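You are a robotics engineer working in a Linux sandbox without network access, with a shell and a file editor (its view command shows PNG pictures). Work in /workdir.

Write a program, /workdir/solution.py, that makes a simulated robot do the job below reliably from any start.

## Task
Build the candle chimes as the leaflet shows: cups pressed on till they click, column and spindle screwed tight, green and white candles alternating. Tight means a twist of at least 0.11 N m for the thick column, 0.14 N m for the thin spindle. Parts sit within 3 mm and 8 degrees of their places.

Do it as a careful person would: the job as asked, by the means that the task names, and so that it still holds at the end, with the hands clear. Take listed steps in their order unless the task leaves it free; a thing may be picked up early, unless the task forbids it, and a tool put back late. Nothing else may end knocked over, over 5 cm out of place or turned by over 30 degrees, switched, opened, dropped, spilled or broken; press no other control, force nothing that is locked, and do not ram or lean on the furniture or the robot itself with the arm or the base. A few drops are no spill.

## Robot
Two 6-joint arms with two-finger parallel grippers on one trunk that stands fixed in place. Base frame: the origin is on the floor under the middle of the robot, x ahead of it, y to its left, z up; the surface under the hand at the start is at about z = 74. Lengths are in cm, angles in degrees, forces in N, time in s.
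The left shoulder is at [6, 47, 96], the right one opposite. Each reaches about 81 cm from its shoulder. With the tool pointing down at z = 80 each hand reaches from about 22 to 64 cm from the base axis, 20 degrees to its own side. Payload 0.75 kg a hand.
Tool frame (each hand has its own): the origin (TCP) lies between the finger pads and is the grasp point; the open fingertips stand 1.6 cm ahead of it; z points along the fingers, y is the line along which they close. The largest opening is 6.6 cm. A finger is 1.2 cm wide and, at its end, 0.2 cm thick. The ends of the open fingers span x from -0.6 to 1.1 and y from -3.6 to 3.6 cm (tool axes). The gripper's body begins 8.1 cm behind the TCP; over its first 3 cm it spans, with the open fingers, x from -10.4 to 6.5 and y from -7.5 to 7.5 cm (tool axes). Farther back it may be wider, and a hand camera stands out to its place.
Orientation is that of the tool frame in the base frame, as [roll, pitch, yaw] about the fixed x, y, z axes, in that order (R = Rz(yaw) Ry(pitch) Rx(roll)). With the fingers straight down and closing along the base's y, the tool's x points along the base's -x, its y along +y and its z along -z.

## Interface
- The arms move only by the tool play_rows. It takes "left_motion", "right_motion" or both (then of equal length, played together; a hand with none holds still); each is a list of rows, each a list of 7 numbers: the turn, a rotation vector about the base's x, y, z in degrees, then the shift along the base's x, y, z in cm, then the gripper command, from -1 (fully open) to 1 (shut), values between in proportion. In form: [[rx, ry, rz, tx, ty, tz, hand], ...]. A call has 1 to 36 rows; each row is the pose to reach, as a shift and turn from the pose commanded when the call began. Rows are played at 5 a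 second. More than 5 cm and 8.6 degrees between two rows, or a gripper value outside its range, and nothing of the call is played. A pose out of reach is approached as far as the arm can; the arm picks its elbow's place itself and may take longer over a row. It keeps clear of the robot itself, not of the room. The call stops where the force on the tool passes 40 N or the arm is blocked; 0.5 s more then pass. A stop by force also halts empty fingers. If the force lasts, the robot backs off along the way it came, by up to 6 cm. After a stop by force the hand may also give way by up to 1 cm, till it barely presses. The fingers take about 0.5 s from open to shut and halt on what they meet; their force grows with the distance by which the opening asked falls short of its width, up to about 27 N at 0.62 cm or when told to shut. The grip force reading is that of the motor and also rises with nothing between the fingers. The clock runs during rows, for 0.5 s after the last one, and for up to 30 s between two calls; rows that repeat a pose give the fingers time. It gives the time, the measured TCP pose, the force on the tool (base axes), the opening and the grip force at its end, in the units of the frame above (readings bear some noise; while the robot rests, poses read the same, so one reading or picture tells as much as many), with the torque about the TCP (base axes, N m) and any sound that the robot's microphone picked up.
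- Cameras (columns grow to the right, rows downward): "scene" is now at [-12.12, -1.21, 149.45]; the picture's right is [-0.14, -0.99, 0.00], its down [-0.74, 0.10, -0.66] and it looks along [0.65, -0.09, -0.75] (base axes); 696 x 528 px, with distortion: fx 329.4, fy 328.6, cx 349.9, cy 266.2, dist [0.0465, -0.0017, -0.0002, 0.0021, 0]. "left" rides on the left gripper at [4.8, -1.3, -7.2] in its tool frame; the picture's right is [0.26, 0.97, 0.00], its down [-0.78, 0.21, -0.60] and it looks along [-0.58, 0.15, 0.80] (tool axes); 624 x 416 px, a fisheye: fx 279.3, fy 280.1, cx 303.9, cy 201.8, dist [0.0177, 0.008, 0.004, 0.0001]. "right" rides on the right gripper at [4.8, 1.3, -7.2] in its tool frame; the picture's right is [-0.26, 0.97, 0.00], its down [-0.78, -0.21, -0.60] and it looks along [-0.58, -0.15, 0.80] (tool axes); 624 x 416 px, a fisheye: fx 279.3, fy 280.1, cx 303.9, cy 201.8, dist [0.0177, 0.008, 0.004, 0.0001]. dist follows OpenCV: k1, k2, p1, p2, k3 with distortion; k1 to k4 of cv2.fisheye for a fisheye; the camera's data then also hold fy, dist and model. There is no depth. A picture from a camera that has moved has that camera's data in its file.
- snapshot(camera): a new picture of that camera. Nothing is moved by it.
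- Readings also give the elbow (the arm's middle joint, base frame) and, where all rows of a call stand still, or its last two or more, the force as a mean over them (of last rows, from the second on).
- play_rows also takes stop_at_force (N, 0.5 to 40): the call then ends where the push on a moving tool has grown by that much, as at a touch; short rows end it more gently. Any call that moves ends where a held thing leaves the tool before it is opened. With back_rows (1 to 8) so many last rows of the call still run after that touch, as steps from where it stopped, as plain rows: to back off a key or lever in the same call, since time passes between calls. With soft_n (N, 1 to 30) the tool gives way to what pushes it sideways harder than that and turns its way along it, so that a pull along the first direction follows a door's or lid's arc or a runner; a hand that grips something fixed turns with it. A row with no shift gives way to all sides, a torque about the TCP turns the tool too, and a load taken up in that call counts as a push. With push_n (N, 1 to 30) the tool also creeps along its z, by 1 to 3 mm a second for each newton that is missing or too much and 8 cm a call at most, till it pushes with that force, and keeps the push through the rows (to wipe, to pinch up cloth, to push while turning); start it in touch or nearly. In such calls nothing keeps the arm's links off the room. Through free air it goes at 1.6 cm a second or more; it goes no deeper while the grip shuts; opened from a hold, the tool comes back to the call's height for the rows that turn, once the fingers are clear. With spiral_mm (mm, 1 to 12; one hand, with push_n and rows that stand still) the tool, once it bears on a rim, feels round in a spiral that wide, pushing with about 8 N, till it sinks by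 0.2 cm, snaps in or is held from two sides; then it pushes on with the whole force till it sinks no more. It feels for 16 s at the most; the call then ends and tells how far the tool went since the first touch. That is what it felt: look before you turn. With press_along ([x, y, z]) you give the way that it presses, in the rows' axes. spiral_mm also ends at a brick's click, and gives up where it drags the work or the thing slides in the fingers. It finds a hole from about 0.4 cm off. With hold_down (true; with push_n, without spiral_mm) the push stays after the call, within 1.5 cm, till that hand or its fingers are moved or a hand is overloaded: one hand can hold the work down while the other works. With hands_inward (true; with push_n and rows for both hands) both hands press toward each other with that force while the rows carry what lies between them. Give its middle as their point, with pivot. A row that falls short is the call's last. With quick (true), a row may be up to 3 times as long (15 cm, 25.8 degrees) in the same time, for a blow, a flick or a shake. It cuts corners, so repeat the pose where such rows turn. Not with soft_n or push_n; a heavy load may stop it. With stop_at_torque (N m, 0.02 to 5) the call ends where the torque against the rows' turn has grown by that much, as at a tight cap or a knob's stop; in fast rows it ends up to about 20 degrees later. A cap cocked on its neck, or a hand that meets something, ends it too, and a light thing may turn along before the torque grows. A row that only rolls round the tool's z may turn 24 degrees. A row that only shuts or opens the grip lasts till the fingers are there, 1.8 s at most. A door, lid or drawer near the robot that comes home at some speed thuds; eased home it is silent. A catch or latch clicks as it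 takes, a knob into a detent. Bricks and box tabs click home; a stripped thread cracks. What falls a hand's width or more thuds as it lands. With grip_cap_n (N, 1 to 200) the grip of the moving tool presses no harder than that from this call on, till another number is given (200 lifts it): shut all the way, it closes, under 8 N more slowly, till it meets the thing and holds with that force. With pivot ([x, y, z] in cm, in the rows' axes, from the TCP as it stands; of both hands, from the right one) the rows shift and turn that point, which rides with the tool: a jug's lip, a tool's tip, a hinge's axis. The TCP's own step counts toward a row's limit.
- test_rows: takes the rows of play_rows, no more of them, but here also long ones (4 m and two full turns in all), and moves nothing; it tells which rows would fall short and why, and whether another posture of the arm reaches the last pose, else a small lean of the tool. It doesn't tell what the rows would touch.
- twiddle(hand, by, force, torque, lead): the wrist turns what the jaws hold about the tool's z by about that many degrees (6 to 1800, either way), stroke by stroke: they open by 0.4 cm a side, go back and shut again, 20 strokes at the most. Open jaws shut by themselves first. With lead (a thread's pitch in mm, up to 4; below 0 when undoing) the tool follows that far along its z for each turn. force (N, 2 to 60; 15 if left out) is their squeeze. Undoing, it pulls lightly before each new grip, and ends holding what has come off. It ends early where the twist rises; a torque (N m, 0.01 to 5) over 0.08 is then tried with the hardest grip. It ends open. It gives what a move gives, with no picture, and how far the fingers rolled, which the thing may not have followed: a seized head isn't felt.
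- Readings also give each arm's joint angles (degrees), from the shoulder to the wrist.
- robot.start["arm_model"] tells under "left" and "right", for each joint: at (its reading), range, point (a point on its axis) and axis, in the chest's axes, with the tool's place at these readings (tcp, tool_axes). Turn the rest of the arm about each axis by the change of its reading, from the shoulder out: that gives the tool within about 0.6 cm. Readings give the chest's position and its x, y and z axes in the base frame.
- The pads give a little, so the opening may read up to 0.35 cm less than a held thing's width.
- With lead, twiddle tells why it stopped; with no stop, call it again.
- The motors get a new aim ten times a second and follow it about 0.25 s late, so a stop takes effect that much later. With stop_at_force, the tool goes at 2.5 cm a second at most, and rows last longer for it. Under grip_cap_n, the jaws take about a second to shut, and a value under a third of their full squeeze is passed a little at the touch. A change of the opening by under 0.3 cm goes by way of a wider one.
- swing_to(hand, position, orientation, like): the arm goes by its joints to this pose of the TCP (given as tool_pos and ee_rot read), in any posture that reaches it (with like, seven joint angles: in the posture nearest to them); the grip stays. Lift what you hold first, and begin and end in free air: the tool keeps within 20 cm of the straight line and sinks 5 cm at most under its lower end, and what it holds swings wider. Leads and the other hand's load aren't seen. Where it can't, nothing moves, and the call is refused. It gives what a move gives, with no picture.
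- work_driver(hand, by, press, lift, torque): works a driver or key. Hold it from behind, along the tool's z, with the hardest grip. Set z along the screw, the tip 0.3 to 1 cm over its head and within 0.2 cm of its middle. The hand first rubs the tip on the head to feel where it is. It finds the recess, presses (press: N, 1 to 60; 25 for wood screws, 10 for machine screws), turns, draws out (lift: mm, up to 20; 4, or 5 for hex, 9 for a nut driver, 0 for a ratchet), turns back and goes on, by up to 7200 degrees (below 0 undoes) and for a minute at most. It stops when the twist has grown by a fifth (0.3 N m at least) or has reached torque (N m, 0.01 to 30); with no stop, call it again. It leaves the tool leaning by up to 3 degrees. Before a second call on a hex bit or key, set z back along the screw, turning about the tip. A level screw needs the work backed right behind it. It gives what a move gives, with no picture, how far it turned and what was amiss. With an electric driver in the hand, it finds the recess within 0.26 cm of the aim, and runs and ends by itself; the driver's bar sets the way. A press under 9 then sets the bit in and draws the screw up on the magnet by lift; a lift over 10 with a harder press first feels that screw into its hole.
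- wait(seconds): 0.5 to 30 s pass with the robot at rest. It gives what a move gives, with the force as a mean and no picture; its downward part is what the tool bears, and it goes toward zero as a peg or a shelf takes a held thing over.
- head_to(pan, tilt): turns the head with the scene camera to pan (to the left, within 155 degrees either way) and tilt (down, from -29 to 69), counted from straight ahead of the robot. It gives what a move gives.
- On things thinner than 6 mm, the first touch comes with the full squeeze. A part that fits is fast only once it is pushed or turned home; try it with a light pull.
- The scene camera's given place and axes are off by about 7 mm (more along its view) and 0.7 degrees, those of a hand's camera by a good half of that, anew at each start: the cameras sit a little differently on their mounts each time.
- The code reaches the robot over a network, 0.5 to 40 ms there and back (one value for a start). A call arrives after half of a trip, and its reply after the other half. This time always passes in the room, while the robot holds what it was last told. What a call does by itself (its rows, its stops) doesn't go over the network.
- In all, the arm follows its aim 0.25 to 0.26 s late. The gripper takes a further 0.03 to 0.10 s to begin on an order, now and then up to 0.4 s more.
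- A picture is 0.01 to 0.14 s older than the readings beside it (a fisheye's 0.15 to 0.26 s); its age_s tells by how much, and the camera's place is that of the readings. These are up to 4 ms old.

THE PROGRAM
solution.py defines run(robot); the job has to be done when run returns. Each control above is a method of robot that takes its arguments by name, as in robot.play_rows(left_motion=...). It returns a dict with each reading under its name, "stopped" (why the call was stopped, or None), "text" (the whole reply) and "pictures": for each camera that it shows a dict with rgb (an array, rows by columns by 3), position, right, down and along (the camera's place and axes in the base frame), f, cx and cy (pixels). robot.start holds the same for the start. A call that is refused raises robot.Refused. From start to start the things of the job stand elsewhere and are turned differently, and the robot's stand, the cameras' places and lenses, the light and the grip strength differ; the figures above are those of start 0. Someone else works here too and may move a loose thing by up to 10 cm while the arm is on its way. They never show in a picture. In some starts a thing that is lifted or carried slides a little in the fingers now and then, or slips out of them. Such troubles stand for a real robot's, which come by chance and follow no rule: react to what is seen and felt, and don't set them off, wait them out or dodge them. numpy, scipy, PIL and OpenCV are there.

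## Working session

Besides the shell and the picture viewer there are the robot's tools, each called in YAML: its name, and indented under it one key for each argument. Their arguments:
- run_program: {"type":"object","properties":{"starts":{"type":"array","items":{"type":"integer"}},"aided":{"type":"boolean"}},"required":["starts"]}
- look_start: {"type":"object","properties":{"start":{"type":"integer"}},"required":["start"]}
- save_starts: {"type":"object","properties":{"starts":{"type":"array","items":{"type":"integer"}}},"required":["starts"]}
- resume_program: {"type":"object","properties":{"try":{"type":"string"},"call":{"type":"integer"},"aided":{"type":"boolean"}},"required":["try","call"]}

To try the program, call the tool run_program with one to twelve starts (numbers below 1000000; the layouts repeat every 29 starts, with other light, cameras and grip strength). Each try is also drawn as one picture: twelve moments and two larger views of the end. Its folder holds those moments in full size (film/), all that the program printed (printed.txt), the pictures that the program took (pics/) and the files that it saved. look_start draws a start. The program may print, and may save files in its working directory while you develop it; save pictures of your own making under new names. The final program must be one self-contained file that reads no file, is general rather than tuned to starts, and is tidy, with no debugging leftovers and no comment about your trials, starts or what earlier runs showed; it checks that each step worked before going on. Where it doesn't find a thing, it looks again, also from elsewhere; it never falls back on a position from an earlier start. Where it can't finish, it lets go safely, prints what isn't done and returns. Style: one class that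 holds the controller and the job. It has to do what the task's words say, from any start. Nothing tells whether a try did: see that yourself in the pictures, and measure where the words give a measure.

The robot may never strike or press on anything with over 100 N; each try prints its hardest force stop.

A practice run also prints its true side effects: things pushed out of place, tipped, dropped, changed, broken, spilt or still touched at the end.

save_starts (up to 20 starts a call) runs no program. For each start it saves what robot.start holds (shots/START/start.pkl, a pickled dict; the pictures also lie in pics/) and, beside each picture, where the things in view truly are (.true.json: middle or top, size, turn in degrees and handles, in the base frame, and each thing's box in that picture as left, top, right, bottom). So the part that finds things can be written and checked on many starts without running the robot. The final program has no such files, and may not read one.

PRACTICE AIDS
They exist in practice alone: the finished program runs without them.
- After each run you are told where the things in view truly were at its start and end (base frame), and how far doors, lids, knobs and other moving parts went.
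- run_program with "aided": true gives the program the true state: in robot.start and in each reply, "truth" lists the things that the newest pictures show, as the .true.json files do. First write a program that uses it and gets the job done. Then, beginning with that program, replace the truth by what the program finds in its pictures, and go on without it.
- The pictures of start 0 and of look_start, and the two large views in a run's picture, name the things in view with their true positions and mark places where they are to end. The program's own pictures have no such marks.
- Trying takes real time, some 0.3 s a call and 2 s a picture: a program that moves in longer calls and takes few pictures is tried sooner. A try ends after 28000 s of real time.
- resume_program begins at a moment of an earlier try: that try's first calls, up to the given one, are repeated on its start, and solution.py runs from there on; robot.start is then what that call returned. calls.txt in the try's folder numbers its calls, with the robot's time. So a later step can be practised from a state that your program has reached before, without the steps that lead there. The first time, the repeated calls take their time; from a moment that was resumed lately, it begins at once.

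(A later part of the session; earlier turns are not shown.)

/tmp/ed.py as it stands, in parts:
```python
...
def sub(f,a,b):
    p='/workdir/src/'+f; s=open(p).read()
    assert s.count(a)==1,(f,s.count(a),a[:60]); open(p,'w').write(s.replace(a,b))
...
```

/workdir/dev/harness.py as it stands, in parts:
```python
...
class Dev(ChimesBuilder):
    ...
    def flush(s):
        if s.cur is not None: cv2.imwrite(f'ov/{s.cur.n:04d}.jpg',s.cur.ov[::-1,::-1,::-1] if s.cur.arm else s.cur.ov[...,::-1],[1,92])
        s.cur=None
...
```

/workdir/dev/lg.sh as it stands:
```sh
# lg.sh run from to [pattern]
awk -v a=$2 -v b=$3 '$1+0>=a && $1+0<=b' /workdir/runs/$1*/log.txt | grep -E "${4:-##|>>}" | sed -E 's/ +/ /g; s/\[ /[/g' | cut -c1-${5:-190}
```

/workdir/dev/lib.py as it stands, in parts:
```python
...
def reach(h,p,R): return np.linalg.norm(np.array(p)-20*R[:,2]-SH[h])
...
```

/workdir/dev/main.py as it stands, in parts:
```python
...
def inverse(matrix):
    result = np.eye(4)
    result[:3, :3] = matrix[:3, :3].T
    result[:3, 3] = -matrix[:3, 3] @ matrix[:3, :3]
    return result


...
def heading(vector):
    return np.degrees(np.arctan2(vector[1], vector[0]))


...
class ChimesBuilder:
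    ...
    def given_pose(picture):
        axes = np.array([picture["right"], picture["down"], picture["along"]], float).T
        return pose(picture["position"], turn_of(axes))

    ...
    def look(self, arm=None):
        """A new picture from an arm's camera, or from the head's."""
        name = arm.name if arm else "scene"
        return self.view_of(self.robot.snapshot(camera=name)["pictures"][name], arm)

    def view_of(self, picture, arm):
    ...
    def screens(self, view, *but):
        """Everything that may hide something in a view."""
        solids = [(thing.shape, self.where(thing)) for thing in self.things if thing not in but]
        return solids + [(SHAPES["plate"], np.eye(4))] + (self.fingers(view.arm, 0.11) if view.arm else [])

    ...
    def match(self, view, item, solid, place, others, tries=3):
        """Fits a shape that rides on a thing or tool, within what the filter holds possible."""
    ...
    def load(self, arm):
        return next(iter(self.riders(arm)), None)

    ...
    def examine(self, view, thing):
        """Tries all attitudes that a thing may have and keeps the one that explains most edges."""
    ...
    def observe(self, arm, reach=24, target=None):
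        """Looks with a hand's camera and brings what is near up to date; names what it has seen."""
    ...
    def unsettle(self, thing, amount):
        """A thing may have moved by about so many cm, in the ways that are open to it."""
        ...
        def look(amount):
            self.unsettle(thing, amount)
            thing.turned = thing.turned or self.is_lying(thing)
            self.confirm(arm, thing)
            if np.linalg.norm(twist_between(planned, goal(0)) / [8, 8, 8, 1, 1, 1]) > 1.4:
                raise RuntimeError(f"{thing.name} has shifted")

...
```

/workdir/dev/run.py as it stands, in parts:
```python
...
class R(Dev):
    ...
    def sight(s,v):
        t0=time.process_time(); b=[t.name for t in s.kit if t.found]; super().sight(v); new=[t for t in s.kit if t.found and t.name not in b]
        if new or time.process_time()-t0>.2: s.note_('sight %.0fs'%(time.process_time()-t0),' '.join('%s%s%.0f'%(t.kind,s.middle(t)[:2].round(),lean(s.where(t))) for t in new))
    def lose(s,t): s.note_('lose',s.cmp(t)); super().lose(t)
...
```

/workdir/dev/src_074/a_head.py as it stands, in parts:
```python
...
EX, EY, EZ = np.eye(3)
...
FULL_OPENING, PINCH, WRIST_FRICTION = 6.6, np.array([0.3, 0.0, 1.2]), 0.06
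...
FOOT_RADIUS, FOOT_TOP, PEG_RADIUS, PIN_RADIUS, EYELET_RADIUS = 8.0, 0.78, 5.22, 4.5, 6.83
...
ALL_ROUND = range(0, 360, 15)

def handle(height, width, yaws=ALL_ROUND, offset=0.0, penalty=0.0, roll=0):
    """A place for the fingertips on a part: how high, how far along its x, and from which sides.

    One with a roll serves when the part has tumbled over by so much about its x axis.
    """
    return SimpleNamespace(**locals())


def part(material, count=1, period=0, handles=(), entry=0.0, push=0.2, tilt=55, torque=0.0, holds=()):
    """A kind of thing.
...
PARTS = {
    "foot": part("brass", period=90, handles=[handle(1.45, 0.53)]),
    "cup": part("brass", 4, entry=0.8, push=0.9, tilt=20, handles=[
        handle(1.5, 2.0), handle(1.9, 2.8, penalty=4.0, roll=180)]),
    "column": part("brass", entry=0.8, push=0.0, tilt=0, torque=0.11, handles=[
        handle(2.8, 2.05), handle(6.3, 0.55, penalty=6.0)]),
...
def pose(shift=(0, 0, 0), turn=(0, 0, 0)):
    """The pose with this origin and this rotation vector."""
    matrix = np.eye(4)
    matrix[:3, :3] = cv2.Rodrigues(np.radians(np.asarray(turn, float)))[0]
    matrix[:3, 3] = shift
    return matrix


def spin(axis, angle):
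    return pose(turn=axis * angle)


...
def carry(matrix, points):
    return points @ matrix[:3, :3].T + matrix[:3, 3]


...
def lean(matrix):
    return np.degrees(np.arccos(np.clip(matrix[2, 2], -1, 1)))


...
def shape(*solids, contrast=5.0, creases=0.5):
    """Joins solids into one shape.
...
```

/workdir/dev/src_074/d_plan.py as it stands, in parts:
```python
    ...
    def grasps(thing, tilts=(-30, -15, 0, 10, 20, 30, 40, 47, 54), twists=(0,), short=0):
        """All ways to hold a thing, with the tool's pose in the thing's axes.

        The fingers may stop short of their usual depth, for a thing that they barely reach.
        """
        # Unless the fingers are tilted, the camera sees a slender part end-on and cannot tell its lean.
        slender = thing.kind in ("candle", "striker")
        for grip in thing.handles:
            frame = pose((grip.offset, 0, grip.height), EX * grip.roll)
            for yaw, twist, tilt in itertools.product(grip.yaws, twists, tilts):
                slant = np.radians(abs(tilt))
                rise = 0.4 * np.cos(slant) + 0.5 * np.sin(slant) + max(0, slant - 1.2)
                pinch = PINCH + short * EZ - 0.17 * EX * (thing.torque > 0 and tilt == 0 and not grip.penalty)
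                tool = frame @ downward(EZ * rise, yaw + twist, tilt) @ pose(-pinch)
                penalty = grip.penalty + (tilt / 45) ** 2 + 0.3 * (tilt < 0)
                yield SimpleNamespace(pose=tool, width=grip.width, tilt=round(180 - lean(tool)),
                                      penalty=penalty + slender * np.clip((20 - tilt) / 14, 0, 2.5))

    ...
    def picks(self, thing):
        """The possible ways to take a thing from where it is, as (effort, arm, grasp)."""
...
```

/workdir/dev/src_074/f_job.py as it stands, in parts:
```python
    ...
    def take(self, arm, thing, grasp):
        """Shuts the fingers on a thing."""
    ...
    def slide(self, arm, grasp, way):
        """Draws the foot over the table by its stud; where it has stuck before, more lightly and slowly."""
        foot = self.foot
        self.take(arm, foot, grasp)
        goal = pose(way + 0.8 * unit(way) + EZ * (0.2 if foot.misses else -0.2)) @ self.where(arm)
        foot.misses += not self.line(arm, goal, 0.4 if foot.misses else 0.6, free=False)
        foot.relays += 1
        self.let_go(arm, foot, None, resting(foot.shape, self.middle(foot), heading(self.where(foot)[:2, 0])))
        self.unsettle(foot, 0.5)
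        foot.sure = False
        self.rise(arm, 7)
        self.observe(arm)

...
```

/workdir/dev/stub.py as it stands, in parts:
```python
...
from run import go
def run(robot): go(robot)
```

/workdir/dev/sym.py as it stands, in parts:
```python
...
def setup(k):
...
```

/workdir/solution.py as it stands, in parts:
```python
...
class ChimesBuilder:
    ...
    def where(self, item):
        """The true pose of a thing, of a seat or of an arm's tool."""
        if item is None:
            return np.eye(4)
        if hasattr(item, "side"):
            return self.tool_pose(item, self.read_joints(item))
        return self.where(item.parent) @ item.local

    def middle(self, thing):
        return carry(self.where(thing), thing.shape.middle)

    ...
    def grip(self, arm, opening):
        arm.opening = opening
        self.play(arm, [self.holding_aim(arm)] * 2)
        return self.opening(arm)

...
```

View /workdir/m.png

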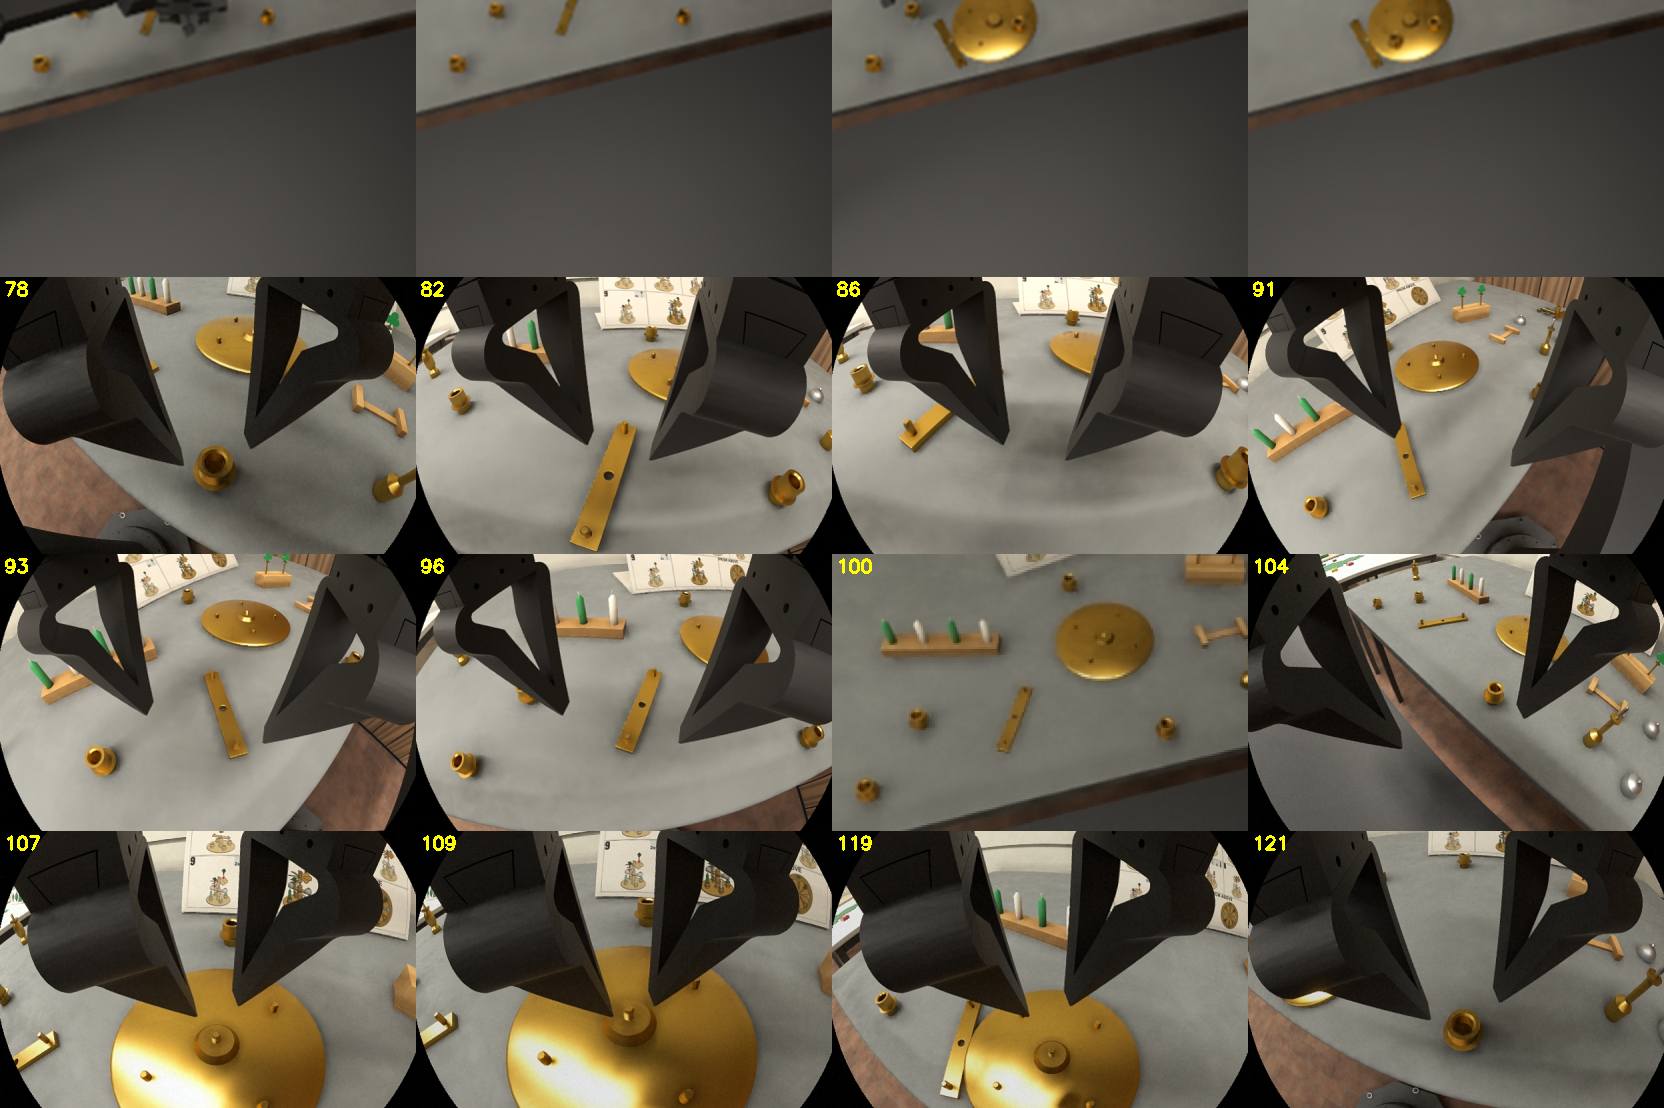

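```bash
cd /workdir/dev; grep -n "PEG_RADIUS" ../src/a_head.py; grep -n "PINCH =" ../src/a_head.py; python3 - <<'EOF'
from ed import *
sub('a_head.py','''def handle(height, width, yaws=ALL_ROUND, offset=0.0, penalty=0.0, roll=0):
    """A place for the fingertips on a part: how high, how far along its x, and from which sides.
''','''def handle(height, width, yaws=ALL_ROUND, offset=0.0, penalty=0.0, roll=0, bearing=0):
    """A place for the fingertips on a part: how high, from which sides, how far out at which bearing.
''')
sub('a_head.py','''    "foot": part("brass", period=90, handles=[handle(1.45, 0.53)]),
''','''    "foot": part("brass", period=90, handles=[
        handle(1.45, 0.53),
        *[handle(0.95, 0.5, ALL_ROUND, PEG_RADIUS, 15.0, bearing=angle) for angle in range(45, 360, 90)]]),
''')
sub('d_plan.py','frame = pose((grip.offset, 0, grip.height), EX * grip.roll)','frame = spin(EZ, grip.bearing) @ pose((grip.offset, 0, grip.height), EX * grip.roll)')
sub('f_job.py','''        """Draws the foot over the table by its stud; where it has stuck before, more lightly and slowly."""
        foot = self.foot
        self.take(arm, foot, grasp)
''','''        """Draws the foot over the table; where it has stuck before, more lightly and slowly.

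        By a peg it is only drawn straight outward, until its stud is within reach.
        """
        foot = self.foot
        self.take(arm, foot, grasp)
        outward = (carry(self.where(arm), PINCH) - self.middle(foot)) * [1, 1, 0]
        if np.linalg.norm(outward) > PEG_RADIUS / 2:
            way = outward
''')
EOF
sh build.sh; cat > t40.py <<'EOF'
from sym import *
s=setup(25); s.foot.local=pose((66.6,-1.7,74),EZ*-26)
for x in (57,62,64,65,66.6,70,72):
    s.foot.local[0,3]=x; t0=time.time(); p=s.picks(s.foot)
    print(x,len(p),[(round(e,1),a.name,g.tilt,g.width) for e,a,g in p[:2]],'%.1fs'%(time.time()-t0))
EOF
OMP_NUM_THREADS=1 python3 t40.py; cd ..; sed 's/go(robot)$/go(robot,stop=2)/' dev/stub.py > solution.py; cat solution.py | tail -1
```

```text
34:FOOT_RADIUS, FOOT_TOP, PEG_RADIUS, PIN_RADIUS, EYELET_RADIUS = 8.0, 0.78, 5.22, 4.5, 6.83
307:PEGS = [lathe([(0.24, 0.78), (0.24, 1.54), (0, 1.54)], spin(EZ, angle) @ pose(EX * PEG_RADIUS), 16)
undefined set() set() unused {'work'} long []
57 172 [(np.float64(0.9), 'right', 40, 0.53), (np.float64(1.0), 'right', 40, 0.53)] 1.4s
62 59 [(np.float64(2.2), 'right', 47, 0.53), (np.float64(2.4), 'right', 47, 0.53)] 0.8s
64 172 [(np.float64(3.3), 'right', 49, 0.53), (np.float64(3.3), 'right', 49, 0.53)] 6.0s
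65 104 [(np.float64(3.6), 'right', 54, 0.53), (np.float64(16.2), 'right', 40, 0.5)] 4.4s
66.6 52 [(np.float64(16.6), 'right', 43, 0.5), (np.float64(16.7), 'right', 43, 0.5)] 5.4s
70 6 [(np.float64(18.2), 'right', 49, 0.5), (np.float64(18.2), 'right', 49, 0.5)] 4.1s
72 0 [] 14.4s
def run(robot): go(robot,stop=2)
```

run_program:
  starts: [520031,520024]
  aided: true

```text
start 520031: the program ran to its end; ended at 273 s after 116 calls; force stops 0; side effects: none; picture: runs/075_start520031/film.png
truly, at the start (base frame, cm): chimes foot middle [48.6, -13.2, 75.1], turned 98.0 degrees; green chime candle middle [55.5, 19.4, 77.6], turned -104.0 degrees; white chime candle middle [54.4, 14.6, 77.6], turned -104.0 degrees; green chime candle middle [53.2, 9.7, 77.6], turned -104.0 degrees; white chime candle middle [52.0, 4.9, 77.6], turned -104.0 degrees; bell bar middle [32.1, -4.1, 74.9], turned -16.0 degrees; bell middle [33.3, -41.4, 75.3], turned -126.0 degrees; bell middle [46.3, -42.8, 75.3], turned -77.0 degrees; fan wheel middle [41.4, -62.6, 75.7], turned -142.0 degrees; clover striker middle [58.9, -32.4, 79.0], turned -106.0 degrees; clover striker middle [57.2, -38.2, 79.0], turned -106.0 degrees; candle cup middle [34.7, -12.7, 75.4], turned -113.0 degrees; candle cup middle [61.7, -9.9, 75.4], turned -163.0 degrees; candle cup middle [36.3, 12.2, 75.4], turned 113.0 degrees; candle cup middle [31.0, 22.5, 75.4], turned -160.0 degrees; thick column middle [50.7, 34.3, 77.8], turned 103.0 degrees
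truly, at the end (base frame, cm): chimes foot middle [35.5, 0.7, 75.1], turned 99.0 degrees; green chime candle middle [55.5, 19.4, 77.6], turned -104.0 degrees; white chime candle middle [54.4, 14.6, 77.6], turned -104.0 degrees; green chime candle middle [53.2, 9.7, 77.6], turned -104.0 degrees; white chime candle middle [52.0, 4.9, 77.6], turned -104.0 degrees; bell bar middle [40.1, 25.9, 74.9], turned 0.0 degrees; bell middle [33.3, -41.4, 75.3], turned -126.0 degrees; fan wheel middle [41.4, -62.6, 75.7], turned -142.0 degrees; clover striker middle [58.9, -32.4, 79.0], turned -106.0 degrees; clover striker middle [57.2, -38.2, 79.0], turned -106.0 degrees; candle cup middle [29.9, -17.9, 75.4], turned -113.0 degrees; candle cup middle [61.7, -9.9, 75.4], turned -163.0 degrees; candle cup middle [40.1, 16.0, 75.4], turned 112.0 degrees; candle cup middle [31.0, 22.5, 75.4], turned -160.0 degrees; thick column middle [50.7, 34.3, 77.8], turned 103.0 degrees; thin spindle middle [34.8, -32.3, 78.3], turned -25.0 degrees
29:survey 116:place_foot [] cpu 73

start 520024: the program ran to its end; ended at 209 s after 87 calls; force stops 0; side effects: none; picture: runs/075_start520024/film.png
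truly, at the start (base frame, cm): chimes foot middle [57.4, -3.3, 75.1], turned -26.0 degrees; green chime candle middle [47.3, 27.1, 77.6], turned -89.0 degrees; white chime candle middle [47.4, 22.1, 77.6], turned -89.0 degrees; green chime candle middle [47.5, 17.1, 77.6], turned -89.0 degrees; white chime candle middle [47.6, 12.1, 77.6], turned -89.0 degrees; bell bar middle [34.9, -4.1, 74.9], turned -44.0 degrees; bell middle [38.9, -28.5, 75.3], turned -129.0 degrees; bell middle [56.3, -25.3, 75.3], turned 23.0 degrees; fan wheel middle [60.4, -47.5, 75.7], turned -180.0 degrees; clover striker middle [62.4, -19.4, 79.0], turned -82.0 degrees; clover striker middle [63.2, -25.5, 79.0], turned -82.0 degrees; candle cup middle [53.9, 31.5, 75.4], turned 47.0 degrees; candle cup middle [43.5, 36.6, 75.4], turned -118.0 degrees; candle cup middle [58.7, 11.2, 75.4], turned 95.0 degrees; candle cup middle [61.9, 43.8, 75.4], turned 0.0 degrees; thick column middle [34.7, 3.8, 77.8], turned -10.0 degrees
truly, at the end (base frame, cm): chimes foot middle [39.2, 4.5, 75.1], turned -27.0 degrees; green chime candle middle [47.3, 27.1, 77.6], turned -89.0 degrees; white chime candle middle [47.4, 22.1, 77.6], turned -89.0 degrees; green chime candle middle [47.5, 17.1, 77.6], turned -89.0 degrees; white chime candle middle [47.6, 12.1, 77.6], turned -89.0 degrees; bell bar middle [38.1, 26.2, 74.9], turned -30.0 degrees; bell middle [38.9, -28.5, 75.3], turned -129.0 degrees; fan wheel middle [60.4, -47.5, 75.7], turned -180.0 degrees; clover striker middle [62.4, -19.4, 79.0], turned -82.0 degrees; clover striker middle [63.2, -25.5, 79.0], turned -82.0 degrees; candle cup middle [53.9, 31.5, 75.4], turned 47.0 degrees; candle cup middle [43.5, 36.6, 75.4], turned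 -118.0 degrees; candle cup middle [58.7, 11.2, 75.4], turned 95.0 degrees; candle cup middle [61.9, 43.8, 75.4], turned 0.0 degrees; thick column middle [33.7, 18.3, 77.8], turned 5.0 degrees; thin spindle middle [71.6, -19.0, 78.3], turned -159.0 degrees
27:survey 87:place_foot [] cpu 48
```

```bash
cd /workdir; cp dev/final_074.py solution.py; sh dev/lg.sh 075_start520031 70 110 '##|bar|rest' | cut -c1-220 | head -70
```

```text
71 ## taken 1.76 [0.04 -0.01 -0.18 0. -0.1 0.06] t=168
73 fit ok sc 0.75 sur 5.7 vis 0.76 d 10 [0.65 -1.1 -0.43 0.13 0.15 -0.03] bar 1 est [31.69 -4.08 77.32] yaw 164.2 lean 0.9 | true [32.2, -4.1, 77.4] -16.0 0
73 ## picked 1.76 [-0.74 -0.89 0.38 -0.08 0.07 0.1 ] t=170
73 ## lower bar 1 on [39.4 26. ] t=170
75 fit ok sc 0.78 sur 0.2 vis 0.75 d 10 [-0.64 -0.21 -0.07 0. 0.01 -0.01] bar 1 est [39.4 26.27 76.71] yaw -179.7 lean 0.3 | true [40.0, 26.1, 76.8] 1.0 1
76 ## lowered True [0.05 0.05 -0.03] F [-6.1, 5.9, 6.1] [35.32 27.92 115.95 -11.83 26.68 43.36] t=178
80 fit ok sc 0.79 sur 0.7 vis 0.96 d 13 [0.02 -0.18 0.44 -0.04 -0.05 0.03] bar 1 est [39.4 25.99 74.9 ] yaw -179.4 lean 0.0 | true [40.1, 25.9, 74.9] 0.0 0
80 ## left [-0.05 0.04 0. ] bar 1 est [39.35 26.04 74.9 ] yaw -179.3 lean 0.0 | true [40.1, 25.9, 74.9] 0.0 0 t=181
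80 ## take right foot 1 tilt 10 w 0.53 [37.61 45.26 76.91 1.95 47.59 -1.01] t=181
88 ## taken 0.52 [-0.19 0.06 0.1 -0.04 -0.01 -0.07] t=207
94 ## take right foot 1 tilt 10 w 0.53 [58.76 48.79 69.83 -2.51 52.06 21.84] t=220
100 ## taken 0.52 [0.08 -0.27 0.39 -0.03 -0.04 0.04] t=243
105 ## take right foot 1 tilt 10 w 0.53 [58.75 48.84 69.71 -2.43 52.18 21.73] t=248
```

```bash
cd /workdir; ls runs/075_start520031/ck_*; cat runs/074_start520031/pics/091_left.json | tr -d '\n ' | cut -c1-600; echo; cd dev; cat > t41.py <<'EOF'
from run import *
import json,glob,harness,run
cv2.setNumThreads(1)
os.makedirs('/tmp/rp',exist_ok=True); os.chdir('/tmp/rp')
harness.LOG=sys.stdout
ck=sorted(glob.glob('/workdir/runs/075_start520031/ck_6*.pkl'))[-1]
s=R(SimpleNamespace(start={},Refused=Exception),ck); CUR.append(s)
def pic(n):
    f=glob.glob(f'/workdir/runs/074_start520031/pics/{n:03d}_*.png')[0]; p=json.load(open(f[:-3]+'json')); p['rgb']=cv2.imread(f)[...,::-1].copy()
    name=f[:-4].split('_')[-1]; arm=next((a for a in s.arms if a.name==name),None); s.robot.n=n
    if arm:
        T=s.given_pose(p)@inverse(arm.mount); s.reading=dict(s.reading)
        s.reading[name+'_tool_pos']=T[:3,3]; s.reading[name+'_ee_rot']=[heading((T[2,2],T[2,1])),-np.degrees(np.arcsin(T[2,0])),heading(T[:2,0])]; s.reading[name+'_opening']=6.59 if n>88 else 3.4
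    s.look=lambda a=None: s.view_of(p,arm)
    return arm
bar=next(t for t in s.kit if t.kind=='bar')
cup=min((t for t in s.kit if t.kind=='cup'),key=lambda t:np.linalg.norm(s.middle(t)[:2]-[40,16])); cup.local[:2,3]=[35.7,12.3]; s.unsettle(cup,.3)
if __name__=='__main__':
    s.observe(pic(82)); s.lose(bar); s.mirages=[]
    s.sight(s.observe(pic(91),38))
    for n in (93,96):
        s.observe(pic(n),38,bar); print('SURE',bar.sure,[t.name for t in s.kit if not t.sure])
    s.flush()
EOF
OMP_NUM_THREADS=1 python3 t41.py | cut -c1-200; cd ..; sh dev/lg.sh 075_start520031 86 116 '##|>>|foot' | cut -c1-220 | head -30
```

```text
runs/075_start520031/ck_105.pkl
runs/075_start520031/ck_116.pkl
runs/075_start520031/ck_29.pkl
runs/075_start520031/ck_46.pkl
runs/075_start520031/ck_63.pkl
runs/075_start520031/ck_80.pkl
runs/075_start520031/ck_94.pkl
{"position":[26.09,4.78,94.86],"right":[0.7633,0.646,0.0121],"down":[0.4942,-0.5957,0.6333],"along":[0.4162,-0.4774,-0.7739],"f":279.3,"cx":303.9,"cy":201.8,"fy":280.1,"dist":[0.0177,0.008,0.004,0.0001],"model":"fisheye","age_s":0.228}

88 ## taken 0.52 [-0.19 0.06 0.1 -0.04 -0.01 -0.07] t=207
94 fit ok sc 0.80 sur 0.7 vis 0.70 d 17 [-0.12 -0.07 -1.37 0. -0. 0.06] foot 1 est [35. 0.64 75.1 ] yaw 8.6 lean 0.0 | true [35.5, 0.7, 75.1] 99.0 0
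94 ## take right foot 1 tilt 10 w 0.53 [58.76 48.79 69.83 -2.51 52.06 21.84] t=220
96 fit ok sc 0.70 sur 0.7 vis 0.75 d 14 [-0.13 0.2 -0.02 0. -0.03 0. ] foot 1 est [35.02 0.65 75.1 ] yaw 8.7 lean 0.0 | true [35.5, 0.7, 75.1] 99.0 0
98 fit ok sc 0.71 sur 1.4 vis 0.66 d 12 [-0.17 0.28 0.13 -0. 0.01 0.01] foot 1 est [35.02 0.66 75.1 ] yaw 8.8 lean 0.0 | true [35.5, 0.7, 75.1] 99.0 0
100 ## taken 0.52 [0.08 -0.27 0.39 -0.03 -0.04 0.04] t=243
105 fit ok sc 0.82 sur 0.2 vis 0.70 d 17 [-0.05 -0.05 -1.27 -0.01 -0.01 0.02] foot 1 est [34.98 0.66 75.1 ] yaw 8.7 lean 0.0 | true [35.5, 0.7, 75.1] 99.0 0
105 ## take right foot 1 tilt 10 w 0.53 [58.75 48.84 69.71 -2.43 52.18 21.73] t=248
107 fit ok sc 0.75 sur 0.5 vis 0.75 d 14 [-0.16 0.1 -0.1 0.01 -0.02 0.01] foot 1 est [35. 0.66 75.1 ] yaw 8.7 lean 0.0 | true [35.5, 0.7, 75.1] 99.0 0
109 fit ok sc 0.68 sur 3.7 vis 0.67 d 12 [-0.19 0.2 0.05 -0.01 -0. -0.07] foot 1 est [34.98 0.67 75.1 ] yaw 8.7 lean 0.0 | true [35.5, 0.7, 75.1] 99.0 0
111 ## taken 0.52 [0.07 -0.13 0. 0.02 -0.02 0.02] t=267
116 fit ok sc 0.80 sur 0.8 vis 0.70 d 17 [-0.02 -0.1 1.17 -0.01 0.02 0.06] foot 1 est [34.96 0.7 75.1 ] yaw 8.5 lean 0.0 | true [35.5, 0.7, 75.1] 99.0 0Traceback (most recent call last):
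  File "/workdir/dev/t41.py", line 19, in <module>
    s.observe(pic(82)); s.lose(bar); s.mirages=[]
    ~~~~~~~~~^^^^^^^^^
  File "/workdir/dev/main.py", line 1513, in observe
    view = self.look(arm)
  File "/workdir/dev/t41.py", line 14, in <lambda>
    s.look=lambda a=None: s.view_of(p,arm)
                          ~~~~~~~~~^^^^^^^
  File "/workdir/dev/harness.py", line 48, in view_of
    pickle.dump((s.state(),dict(picture,rgb=cv2.imencode('.png',picture['rgb'])[1]),arm and arm.name,s.robot.truth),open(f'ov/{v.n:04d}.pkl','wb')); s.covariance=cov
                 ~~~~~~~^^
  File "/workdir/dev/harness.py", line 37, in state
    b=pickle.dumps(d)
AttributeError: Can't get local object 'pic.<locals>.<lambda>'
```

```bash
cd /workdir/dev; sed -i 's/    s.look=lambda a=None: s.view_of(p,arm)/    R.look=lambda self,a=None: s.view_of(p,arm)/' t41.py; OMP_NUM_THREADS=1 python3 t41.py | cut -c1-200; python3 - <<'EOF'
import pickle,numpy as np
C=pickle.load(open('/workdir/runs/075_start520031/calls.pkl','rb'))
for n,k,kw,r in C:
    if n in(88,89,90,100,101,102,103,111,112,113):
        M=kw.get('right_motion',kw.get('left_motion',[[0]])); print(n,k,len(M),np.round(M[-1],2),r['right_tool_pos'],r['right_force'],r['right_opening'],[t['centre'] for t in r['truth'] if 'foot' in t['name']])
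EOF
```

```text
82   fit ok  sc 0.52 sur 0.2 vis 0.32 d 28 [ 0.06  0.01 -0.   -0.02  0.02 -0.03] foot 1 est [ 48.21 -13.24  75.1 ] yaw 7.9 lean 0.0
82   fit BAD sc 0.07 sur 0.4 vis 0.90 d 14 [ 0.02 -0.01  0.04  0.    0.03  0.01] bar 1 est [31.58 -4.13 74.89] yaw 164.7 lean 0.7
82   fit ok  sc 0.70 sur 1.9 vis 1.00 d 19 [-0.02 -0.01 -0.07 -0.13  0.06  0.07] cup 4 est [ 29.45 -17.94  75.4 ] yaw 0.0 lean 0.0
82   fit BAD sc 0.07 sur 3.7 vis 1.00 d 23 [ 0.02  0.   -0.04 -0.43  0.41  0.02] cup 1 est [35.72 12.32 75.4 ] yaw 0.0 lean 0.0
82 ## lose bar 1 est [31.61 -4.12 74.89] yaw 164.8 lean 0.7 t=147
91   fit ok  sc 0.62 sur 3.6 vis 1.00 d 36 [ 0.23  0.25  0.08  0.03  0.09 -0.1 ] foot 1 est [ 48.25 -13.24  75.1 ] yaw 7.8 lean 0.0
91   fit ok  sc 0.89 sur 0.0 vis 0.72 d 36 [-0.07 -0.01  0.02  0.04 -0.   -0.06] rack 1 est [53.26 12.25 74.93] yaw 76.5 lean 0.0
91   fit ok  sc 0.78 sur 0.5 vis 1.00 d 44 [-0.01 -0.02  0.06  0.07 -0.06 -0.02] spindle 1 est [ 34.42 -32.41  78.27] yaw 0.0 lean 0.0
91   fit ok  sc 0.83 sur 0.1 vis 0.77 d 34 [-0.   -0.   -0.    0.03 -0.01 -0.03] candle 1 est [52.67  9.82 77.59] yaw 76.5 lean 0.1
91   fit ok  sc 0.65 sur 0.2 vis 0.77 d 36 [-0.09 -0.05  0.    0.02 -0.01 -0.04] candle 4 est [53.84 14.69 77.6 ] yaw 76.5 lean 0.3
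91   fit ok  sc 0.86 sur 0.7 vis 0.38 d 39 [ 0.02  0.01 -0.08  0.06 -0.04 -0.01] candle 3 est [55.   19.58 77.59] yaw 76.5 lean 0.3
91   fit ok  sc 0.66 sur 0.5 vis 0.37 d 32 [ 0.01  0.01 -0.01 -0.01 -0.14 -0.11] cup 4 est [ 29.43 -17.96  75.4 ] yaw 0.0 lean 0.0
91   fit BAD sc 0.04 sur 2.4 vis 1.00 d 25 [0.01 0.   0.   0.66 0.37 0.04] cup 1 est [35.73 12.31 75.4 ] yaw 0.0 lean 0.0
91 ## sight 1s bar[37.  3.]0 t=147
93   fit ok  sc 0.57 sur 0.5 vis 1.00 d 35 [ 0.02  0.04 -0.01  0.    0.01  0.04] foot 1 est [ 48.24 -13.22  75.1 ] yaw 7.9 lean 0.0
93   fit ok  sc 0.87 sur 0.1 vis 0.52 d 29 [-0.04  0.01  0.1   0.01 -0.01  0.03] rack 1 est [53.24 12.26 74.93] yaw 76.5 lean 0.0
93   fit ok  sc 0.59 sur 4.4 vis 1.00 d 19 [ 2.46  7.64  2.04 -0.45  0.57 -0.53] bar 1 est [36.88  3.13 74.88] yaw 151.9 lean 172.0
93   fit BAD sc 0.46 sur 0.0 vis 0.22 d 28 [ 0.02  0.   -0.    0.    0.   -0.  ] candle 2 est [51.49  4.95 77.59] yaw 76.5 lean 0.4
93   fit ok  sc 0.85 sur 0.4 vis 0.77 d 32 [ 0.07  0.04 -0.02  0.02 -0.02 -0.01] candle 3 est [55.   19.57 77.58] yaw 76.5 lean 0.2
93   fit BAD sc 0.03 sur 7.0 vis 1.00 d 19 [-0.    0.01 -0.02  0.83  1.02  0.03] cup 1 est [35.73 12.31 75.4 ] yaw 0.0 lean 0.0
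SURE True ['cup 1']
96   fit ok  sc 0.49 sur 1.4 vis 0.29 d 33 [ 0.07 -0.11  0.    0.    0.03  0.06] foot 1 est [ 48.24 -13.22  75.1 ] yaw 7.9 lean 0.0
96   fit BAD sc 0.06 sur 2.1 vis 1.00 d 18 [-2.48  2.55 -0.02 -0.01  0.07  0.11] bar 1 est [36.55  3.59 75.9 ] yaw 150.5 lean 167.1
96   fit ok  sc 0.84 sur 0.2 vis 0.61 d 33 [-0.08 -0.14  0.17  0.06 -0.01  0.04] rack 1 est [53.24 12.26 74.93] yaw 76.5 lean 0.0
96   fit ok  sc 0.69 sur 0.1 vis 0.77 d 30 [-0.08 -0.04  0.01 -0.04 -0.    0.02] candle 2 est [51.49  4.96 77.6 ] yaw 76.5 lean 0.5
96   fit ok  sc 0.84 sur 0.2 vis 0.77 d 32 [-0.03 -0.03  0.    0.   -0.02  0.01] candle 1 est [52.66  9.83 77.59] yaw 76.5 lean 0.1
96   fit ok  sc 0.76 sur 0.9 vis 0.20 d 42 [-0.05 -0.03 -0.03  0.06 -0.05 -0.02] column 1 est [50.03 34.46 77.8 ] yaw 0.0 lean 0.0
96   fit ok  sc 0.43 sur 0.4 vis 0.55 d 34 [-0.04 -0.04 -0.01 -0.01 -0.04  0.01] candle 4 est [53.82 14.7  77.6 ] yaw 76.5 lean 0.3
96   fit ok  sc 0.69 sur 1.0 vis 1.00 d 25 [-0.03  0.01 -0.02  0.08 -0.02 -0.01] cup 2 est [30.41 22.47 75.4 ] yaw 0.0 lean 0.0
96   fit ok  sc 0.64 sur 0.5 vis 0.86 d 29 [ 0.   -0.    0.01  0.03 -0.   -0.  ] cup 4 est [ 29.43 -17.96  75.4 ] yaw 0.0 lean 0.0
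96   fit BAD sc 0.01 sur 0.2 vis 0.72 d 21 [0.   0.   0.   0.21 0.06 0.01] cup 1 est [35.75 12.31 75.4 ] yaw 0.0 lean 0.0
SURE False ['cup 1', 'bar 1']
88 play_rows 2 [-0.43  0.15  0.12  0.   -0.01 -0.54  1.  ] [48.76, -13.42, 77.23] [-1.2, -2.5, 0.2] 0.52 [[48.6, -13.3, 75.1]]
89 play_rows 36 [ -0.98   1.46   0.15 -15.17  15.05  -1.24   1.  ] [35.57, 0.53, 77.08] [-3.5, -21.5, 5.7] 0.52 [[35.5, 0.7, 75.1]]
90 play_rows 3 [-0.01  0.02  0.01 -0.43  0.43 -0.    1.  ] [35.56, 0.55, 77.07] [-2.4, -25.9, 7.7] 0.52 [[35.5, 0.7, 75.1]]
100 play_rows 2 [ 0.52 -0.31  0.24  0.    0.1   1.13  1.  ] [35.62, 0.58, 77.25] [3.5, 5.0, 0.3] 0.52 [[35.5, 0.7, 75.1]]
101 play_rows 8 [-1.03  0.52 -0.04 -2.36  1.11 -1.32  1.  ] [35.57, 0.59, 77.21] [3.2, -16.3, 4.7] 0.52 [[35.5, 0.7, 75.1]]
102 play_rows 1 [ 0.4  -0.93 -0.75  1.41 -0.64  0.77  1.  ] [35.57, 0.58, 77.22] [1.6, -7.1, 0.4] 0.52 [[35.5, 0.7, 75.1]]
103 play_rows 2 [ 0.25 -0.62 -0.6   0.93 -0.46  0.53  0.36] [35.49, 0.61, 77.21] [4.7, 7.8, -1.6] 2.12 [[35.5, 0.7, 75.1]]
111 play_rows 2 [ 0.7  -0.13  0.19  0.03  0.14  1.19  1.  ] [35.66, 0.6, 77.18] [3.1, 6.3, 0.2] 0.52 [[35.5, 0.7, 75.1]]
112 play_rows 8 [-1.09  0.53 -0.07 -2.38  1.08 -1.39  1.  ] [35.6, 0.62, 77.14] [2.9, -18.6, 4.5] 0.52 [[35.5, 0.7, 75.1]]
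113 play_rows 1 [ 0.26 -0.99 -0.82  1.41 -0.6   0.81  1.  ] [35.6, 0.61, 77.15] [-5.2, -17.1, -0.2] 0.52 [[35.5, 0.7, 75.1]]
```

```bash
cd /workdir/dev; grep -n "^def likely_twists" -A75 ../src/a_head.py; cat > t42.py <<'EOF'
from t41 import *
harness.LOG=open('/dev/null','w')
s.lose(bar); s.mirages=[]
s.sight(s.observe(pic(91),38)); print(s.cmp(bar))
import copy
for n in (93,96):
    v=s.look(pic(n)); F=[]
    om=R.match
    def m(self,view,item,solid,place,*a,**k):
        f=om(self,view,item,solid,place,*a,**k)
        if f: F.append((f,place))
        return f
    R.match=m; L=bar.local; s.examine(v,bar); print(n,'->',s.cmp(bar)); bar.local=L; R.match=om
    def d(f,p): print('  sc %.2f w %.0f sur %.1f'%(f.score,f.weight,f.surprise),'from yaw %.0f lean %.0f'%(heading(p[:2,0]),lean(p)),'to',carry(f.pose,bar.shape.middle),'%.0f %.0f'%(heading(f.pose[:2,0]),lean(f.pose)))
    for f,p in sorted(F,key=lambda x:-x[0].score)[:4]: d(f,p)
    print(' upright')
    for f,p in sorted([x for x in F if lean(x[1])<5],key=lambda x:-x[0].score)[:3]:
        d(f,p); d(s.match(v,bar,bar.shape,p,s.screens(v,bar),3),p); d(s.match(v,bar,bar.shape,f.pose,s.screens(v,bar),3),f.pose)
s.flush()
EOF
OMP_NUM_THREADS=1 python3 t42.py | cut -c1-200
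```

```text
459:def likely_twists(view, edges, place, spread, count):
460-    """Tries a grid over the twists that the covariance allows; gives the best and its pitch."""
461-    pick = np.searchsorted(np.cumsum(edges.weights), np.linspace(0, edges.weights.sum(), 102)[1:-1])
462-    pixels, motion = pixel_motion(view, edges.points[pick], place)
463-    normals = edges.normals[pick]
464-    root = np.linalg.cholesky(spread + 1e-9 * np.eye(6))
465-    _, sizes, ways = np.linalg.svd(np.einsum("ni,nij->nj", normals, motion) @ root / 10, False)
466-    if sizes[0] < 0.9:
467-        return [np.zeros(6)], 1.5
468-    pitch = 1.5
469-    while np.prod(2 * np.floor(3 * sizes / pitch) + 1) > 5000:
470-        pitch *= 1.1
471-    grid = np.meshgrid(*[np.arange(-n, n + 1) * pitch / max(size, 1e-6)
472-                         for n, size in zip(np.floor(3 * sizes / pitch), sizes)])
473-    grid = np.stack(grid, -1).reshape(-1, 6)
474-    grid = grid[(grid ** 2).sum(1) < 12]
475-    twists = grid @ ways @ root.T
476-    moved = pixels[:, None] + (motion @ twists.T).transpose(0, 2, 1)
477-    across, along = slopes(view, moved, normals, 2 if pitch < 2.5 else 4)
478-    score = ((across ** 2 - along ** 2) / (across ** 2 + along ** 2 + 40)).mean(0)
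479-    score -= 0.004 * (grid ** 2).sum(1)
480-    best = []
481-    while len(best) < count and score.max() > (best[0][0] - 0.08 if best else -1):
482-        k = score.argmax()
483-        best.append((score[k], twists[k]))
484-        score[np.linalg.norm((grid - grid[k]) * sizes, axis=1) < 2.1 * pitch] = -9
485-    return [twist for _, twist in best], pitch
486-
487-
488-def nearest_edges(view, pixels, normals, width, room, contrast):
489-    """For each point of an outline, how far the nearest edge in the picture is, and how clear."""
490-    steps = np.arange(-int(2.5 * width) - 2, int(2.5 * width) + 3)
491-    across, along = slopes(view, pixels[:, None] + normals[:, None] * steps[:, None], normals, 1)
492-    before, peak, after = across[:, :-2], across[:, 1:-1], across[:, 2:]
493-    bend = np.minimum(before - 2 * peak + after, -1e-6)
494-    offset = steps[1:-1] + np.clip(0.5 * (before - after) / bend, -0.5, 0.5)
495-    strength = np.maximum(peak - along[:, 1:-1], 0)
496-    clear = strength ** 2 / (strength ** 2 + contrast ** 2) * (peak >= before) * (peak > after)
497-    clear *= (offset > room[0][:, None]) & (offset < room[1][:, None])
498-    best = np.argmax(clear * (1 + 0.15 * np.log1p(strength)) * np.exp(-(offset / width) ** 2 / 2), 1)
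499-    rows = np.arange(len(pixels))
500-    return offset[rows, best], clear[rows, best]
501-
502-
503-def refine(view, solid, place, spread, others, twist, widths):
504-    """Pulls a shape onto the picture's edges, from a first twist and with narrowing reach."""
505-    for step, width in enumerate(widths):
506-        if step % 3 == 0:
507-            edges = outline(view, solid, nudged(place, twist), others)
508-            if edges is None:
509-                return None
510-            normals, tangents = np.float32(edges.normals), np.float32(edges.normals[:, ::-1] * [1, -1])
511-            apart, aside = (way @ np.float32(edges.pixels.T) for way in (normals, tangents))
512-            apart, aside = apart - np.diag(apart)[:, None], aside - np.diag(aside)[:, None]
513-            beside = (abs(aside) < 3) & (abs(normals @ normals.T) > 0.85)
514-            inner = np.where(beside & (apart < -0.7), apart, -99).max(1)
515-            outer = np.where(beside & (apart > 0.7), apart, 99).min(1)
516-            weights = edges.weights * np.where(np.minimum(-inner, outer) < 2.8, 0.4 * (outer > 20), 1)
517-        pixels, motion = pixel_motion(view, edges.points, nudged(place, twist))
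518-        slack = 2 * max(0, width - 1.5)
519-        offset, clear = nearest_edges(view, pixels, edges.normals, width,
520-                                      (inner / 2 - slack, outer / 2 + slack), solid.contrast)
521-        rows = np.einsum("ni,nij->nj", edges.normals, motion)
522-        wanted = offset + rows @ twist
523-        for _ in range(3):
524-            trust = weights * clear / (1 + ((wanted - rows @ twist) / (0.6 * width)) ** 2)
525-            trust *= 2.0 / width ** 2
526-            information, pull = rows.T @ (rows * trust[:, None]), rows.T @ (trust * wanted)
527-            twist = np.linalg.solve(np.eye(6) + spread @ information, spread @ pull)
528-    matched = weights @ (clear * (abs(wanted - rows @ twist) < 1.2))
529-    return SimpleNamespace(twist=twist, pose=nudged(place, twist), information=information,
530-                           pull=pull, score=matched / (weights.sum() + 1), weight=weights.sum(),
531-                           edges=edges, moved=abs(rows @ twist).mean(),
532-                           surprise=twist @ np.linalg.solve(spread + 1e-9 * np.eye(6), twist))
533-
534-
bar 1 est [37.22  2.52 75.4 ] yaw 156.0 lean 0.0
93 -> bar 1 est [37.22  2.52 75.4 ] yaw 156.0 lean 0.0
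  sc 0.08 w 53 sur 0.3 from yaw 160 lean 180 to [37.21  2.58 75.31] 161 177
  sc 0.07 w 94 sur 9.2 from yaw 50 lean 116 to [37.08  3.71 76.13] 51 110
  sc 0.07 w 64 sur 3.4 from yaw 160 lean 116 to [37.65  2.44 75.63] 158 111
  sc 0.06 w 92 sur 11.0 from yaw 50 lean 180 to [37.75  1.45 76.43] 44 171
 upright
  sc 0.03 w 64 sur 1.2 from yaw 150 lean 0 to [37.35  2.47 75.63] 148 7
  sc 0.04 w 65 sur 1.2 from yaw 150 lean 0 to [37.29  2.41 75.65] 149 7
  sc 0.04 w 65 sur 0.1 from yaw 148 lean 7 to [37.35  2.49 75.58] 147 8
  sc 0.03 w 65 sur 0.1 from yaw 160 lean 0 to [37.34  2.47 75.47] 161 0
  sc 0.03 w 65 sur 0.1 from yaw 160 lean 0 to [37.34  2.47 75.47] 161 0
  sc 0.03 w 64 sur 0.1 from yaw 161 lean 0 to [37.36  2.45 75.58] 162 2
  sc 0.03 w 81 sur 1.2 from yaw 170 lean 0 to [37.13  2.2  75.7 ] 170 6
  sc 0.05 w 82 sur 1.5 from yaw 170 lean 0 to [37.42  2.49 75.6 ] 169 8
  sc 0.04 w 96 sur 0.7 from yaw 170 lean 6 to [36.97  1.87 75.88] 168 7
96 -> bar 1 est [37.22  2.52 75.4 ] yaw 20.0 lean 0.0
  sc 0.72 w 62 sur 16.2 from yaw 30 lean 0 to [37.1   2.88 74.35] 10 2
  sc 0.71 w 61 sur 7.6 from yaw 20 lean 0 to [37.08  2.9  74.39] 10 2
  sc 0.70 w 63 sur 14.6 from yaw 170 lean 0 to [37.06  2.93 74.46] -171 2
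  sc 0.69 w 63 sur 6.8 from yaw 0 lean 0 to [37.07  2.92 74.44] 10 2
 upright
  sc 0.72 w 62 sur 16.2 from yaw 30 lean 0 to [37.1   2.88 74.35] 10 2
  sc 0.72 w 62 sur 16.2 from yaw 30 lean 0 to [37.1   2.88 74.35] 10 2
  sc 0.74 w 62 sur 0.0 from yaw 10 lean 2 to [37.14  2.87 74.27] 10 3
  sc 0.71 w 61 sur 7.6 from yaw 20 lean 0 to [37.08  2.9  74.39] 10 2
  sc 0.71 w 61 sur 7.6 from yaw 20 lean 0 to [37.08  2.9  74.39] 10 2
  sc 0.74 w 61 sur 0.1 from yaw 10 lean 2 to [37.13  2.87 74.28] 10 2
  sc 0.70 w 63 sur 14.6 from yaw 170 lean 0 to [37.06  2.93 74.46] -171 2
  sc 0.72 w 62 sur 14.5 from yaw 170 lean 0 to [37.06  2.94 74.47] -171 2
  sc 0.73 w 61 sur 0.1 from yaw -171 lean 2 to [37.11  2.9  74.32] -170 2
```

```bash
cd /workdir/dev; sed -i 's/v=s.look(pic(n)); F/a=pic(n); v=s.look(a); F/' t42.py; OMP_NUM_THREADS=1 python3 t42.py | cut -c1-200
```

```text
bar 1 est [37.22  2.52 75.4 ] yaw 156.0 lean 0.0
93 -> bar 1 est [37.22  2.52 75.4 ] yaw 140.0 lean 180.0
  sc 0.86 w 60 sur 12.0 from yaw 140 lean 180 to [37.1   2.82 74.14] 153 175
  sc 0.84 w 67 sur 15.7 from yaw 170 lean 180 to [37.14  2.73 74.  ] 153 177
  sc 0.70 w 62 sur 4.3 from yaw 160 lean 0 to [37.3   2.41 74.48] 155 2
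  sc 0.68 w 62 sur 20.4 from yaw 0 lean 0 to [37.22  2.47 74.58] -25 2
 upright
  sc 0.70 w 62 sur 4.3 from yaw 160 lean 0 to [37.3   2.41 74.48] 155 2
  sc 0.70 w 62 sur 4.3 from yaw 160 lean 0 to [37.3   2.41 74.48] 155 2
  sc 0.74 w 61 sur 0.1 from yaw 155 lean 2 to [37.35  2.33 74.33] 155 2
  sc 0.68 w 62 sur 20.4 from yaw 0 lean 0 to [37.22  2.47 74.58] -25 2
  sc 0.68 w 62 sur 20.4 from yaw 0 lean 0 to [37.22  2.47 74.58] -25 2
  sc 0.74 w 62 sur 0.4 from yaw -25 lean 2 to [37.35  2.34 74.34] -25 2
  sc 0.68 w 62 sur 9.1 from yaw 170 lean 0 to [37.21  2.47 74.59] 155 2
  sc 0.68 w 62 sur 9.1 from yaw 170 lean 0 to [37.21  2.47 74.59] 155 2
  sc 0.74 w 62 sur 0.4 from yaw 155 lean 2 to [37.35  2.34 74.34] 155 2
96 -> bar 1 est [37.22  2.52 75.4 ] yaw 156.0 lean 0.0
  sc 0.81 w 89 sur 18.3 from yaw 130 lean 0 to [37.31  2.57 74.71] 154 5
  sc 0.81 w 89 sur 9.3 from yaw 170 lean 0 to [37.3   2.57 74.72] 154 5
  sc 0.80 w 90 sur 2.8 from yaw 150 lean 0 to [37.31  2.57 74.71] 154 5
  sc 0.80 w 90 sur 2.5 from yaw 156 lean 0 to [37.31  2.57 74.71] 154 5
 upright
  sc 0.81 w 89 sur 18.3 from yaw 130 lean 0 to [37.31  2.57 74.71] 154 5
  sc 0.82 w 88 sur 19.0 from yaw 130 lean 0 to [37.43  2.53 74.6 ] 154 4
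  sc 0.81 w 90 sur 0.0 from yaw 154 lean 5 to [37.33  2.56 74.67] 154 5
  sc 0.81 w 89 sur 9.3 from yaw 170 lean 0 to [37.3   2.57 74.72] 154 5
  sc 0.81 w 89 sur 9.3 from yaw 170 lean 0 to [37.3   2.57 74.72] 154 5
  sc 0.81 w 90 sur 0.0 from yaw 154 lean 5 to [37.33  2.56 74.67] 154 5
  sc 0.80 w 90 sur 2.8 from yaw 150 lean 0 to [37.31  2.57 74.71] 154 5
  sc 0.80 w 90 sur 2.8 from yaw 150 lean 0 to [37.31  2.57 74.71] 154 5
  sc 0.81 w 90 sur 0.0 from yaw 154 lean 5 to [37.33  2.56 74.67] 154 5
```

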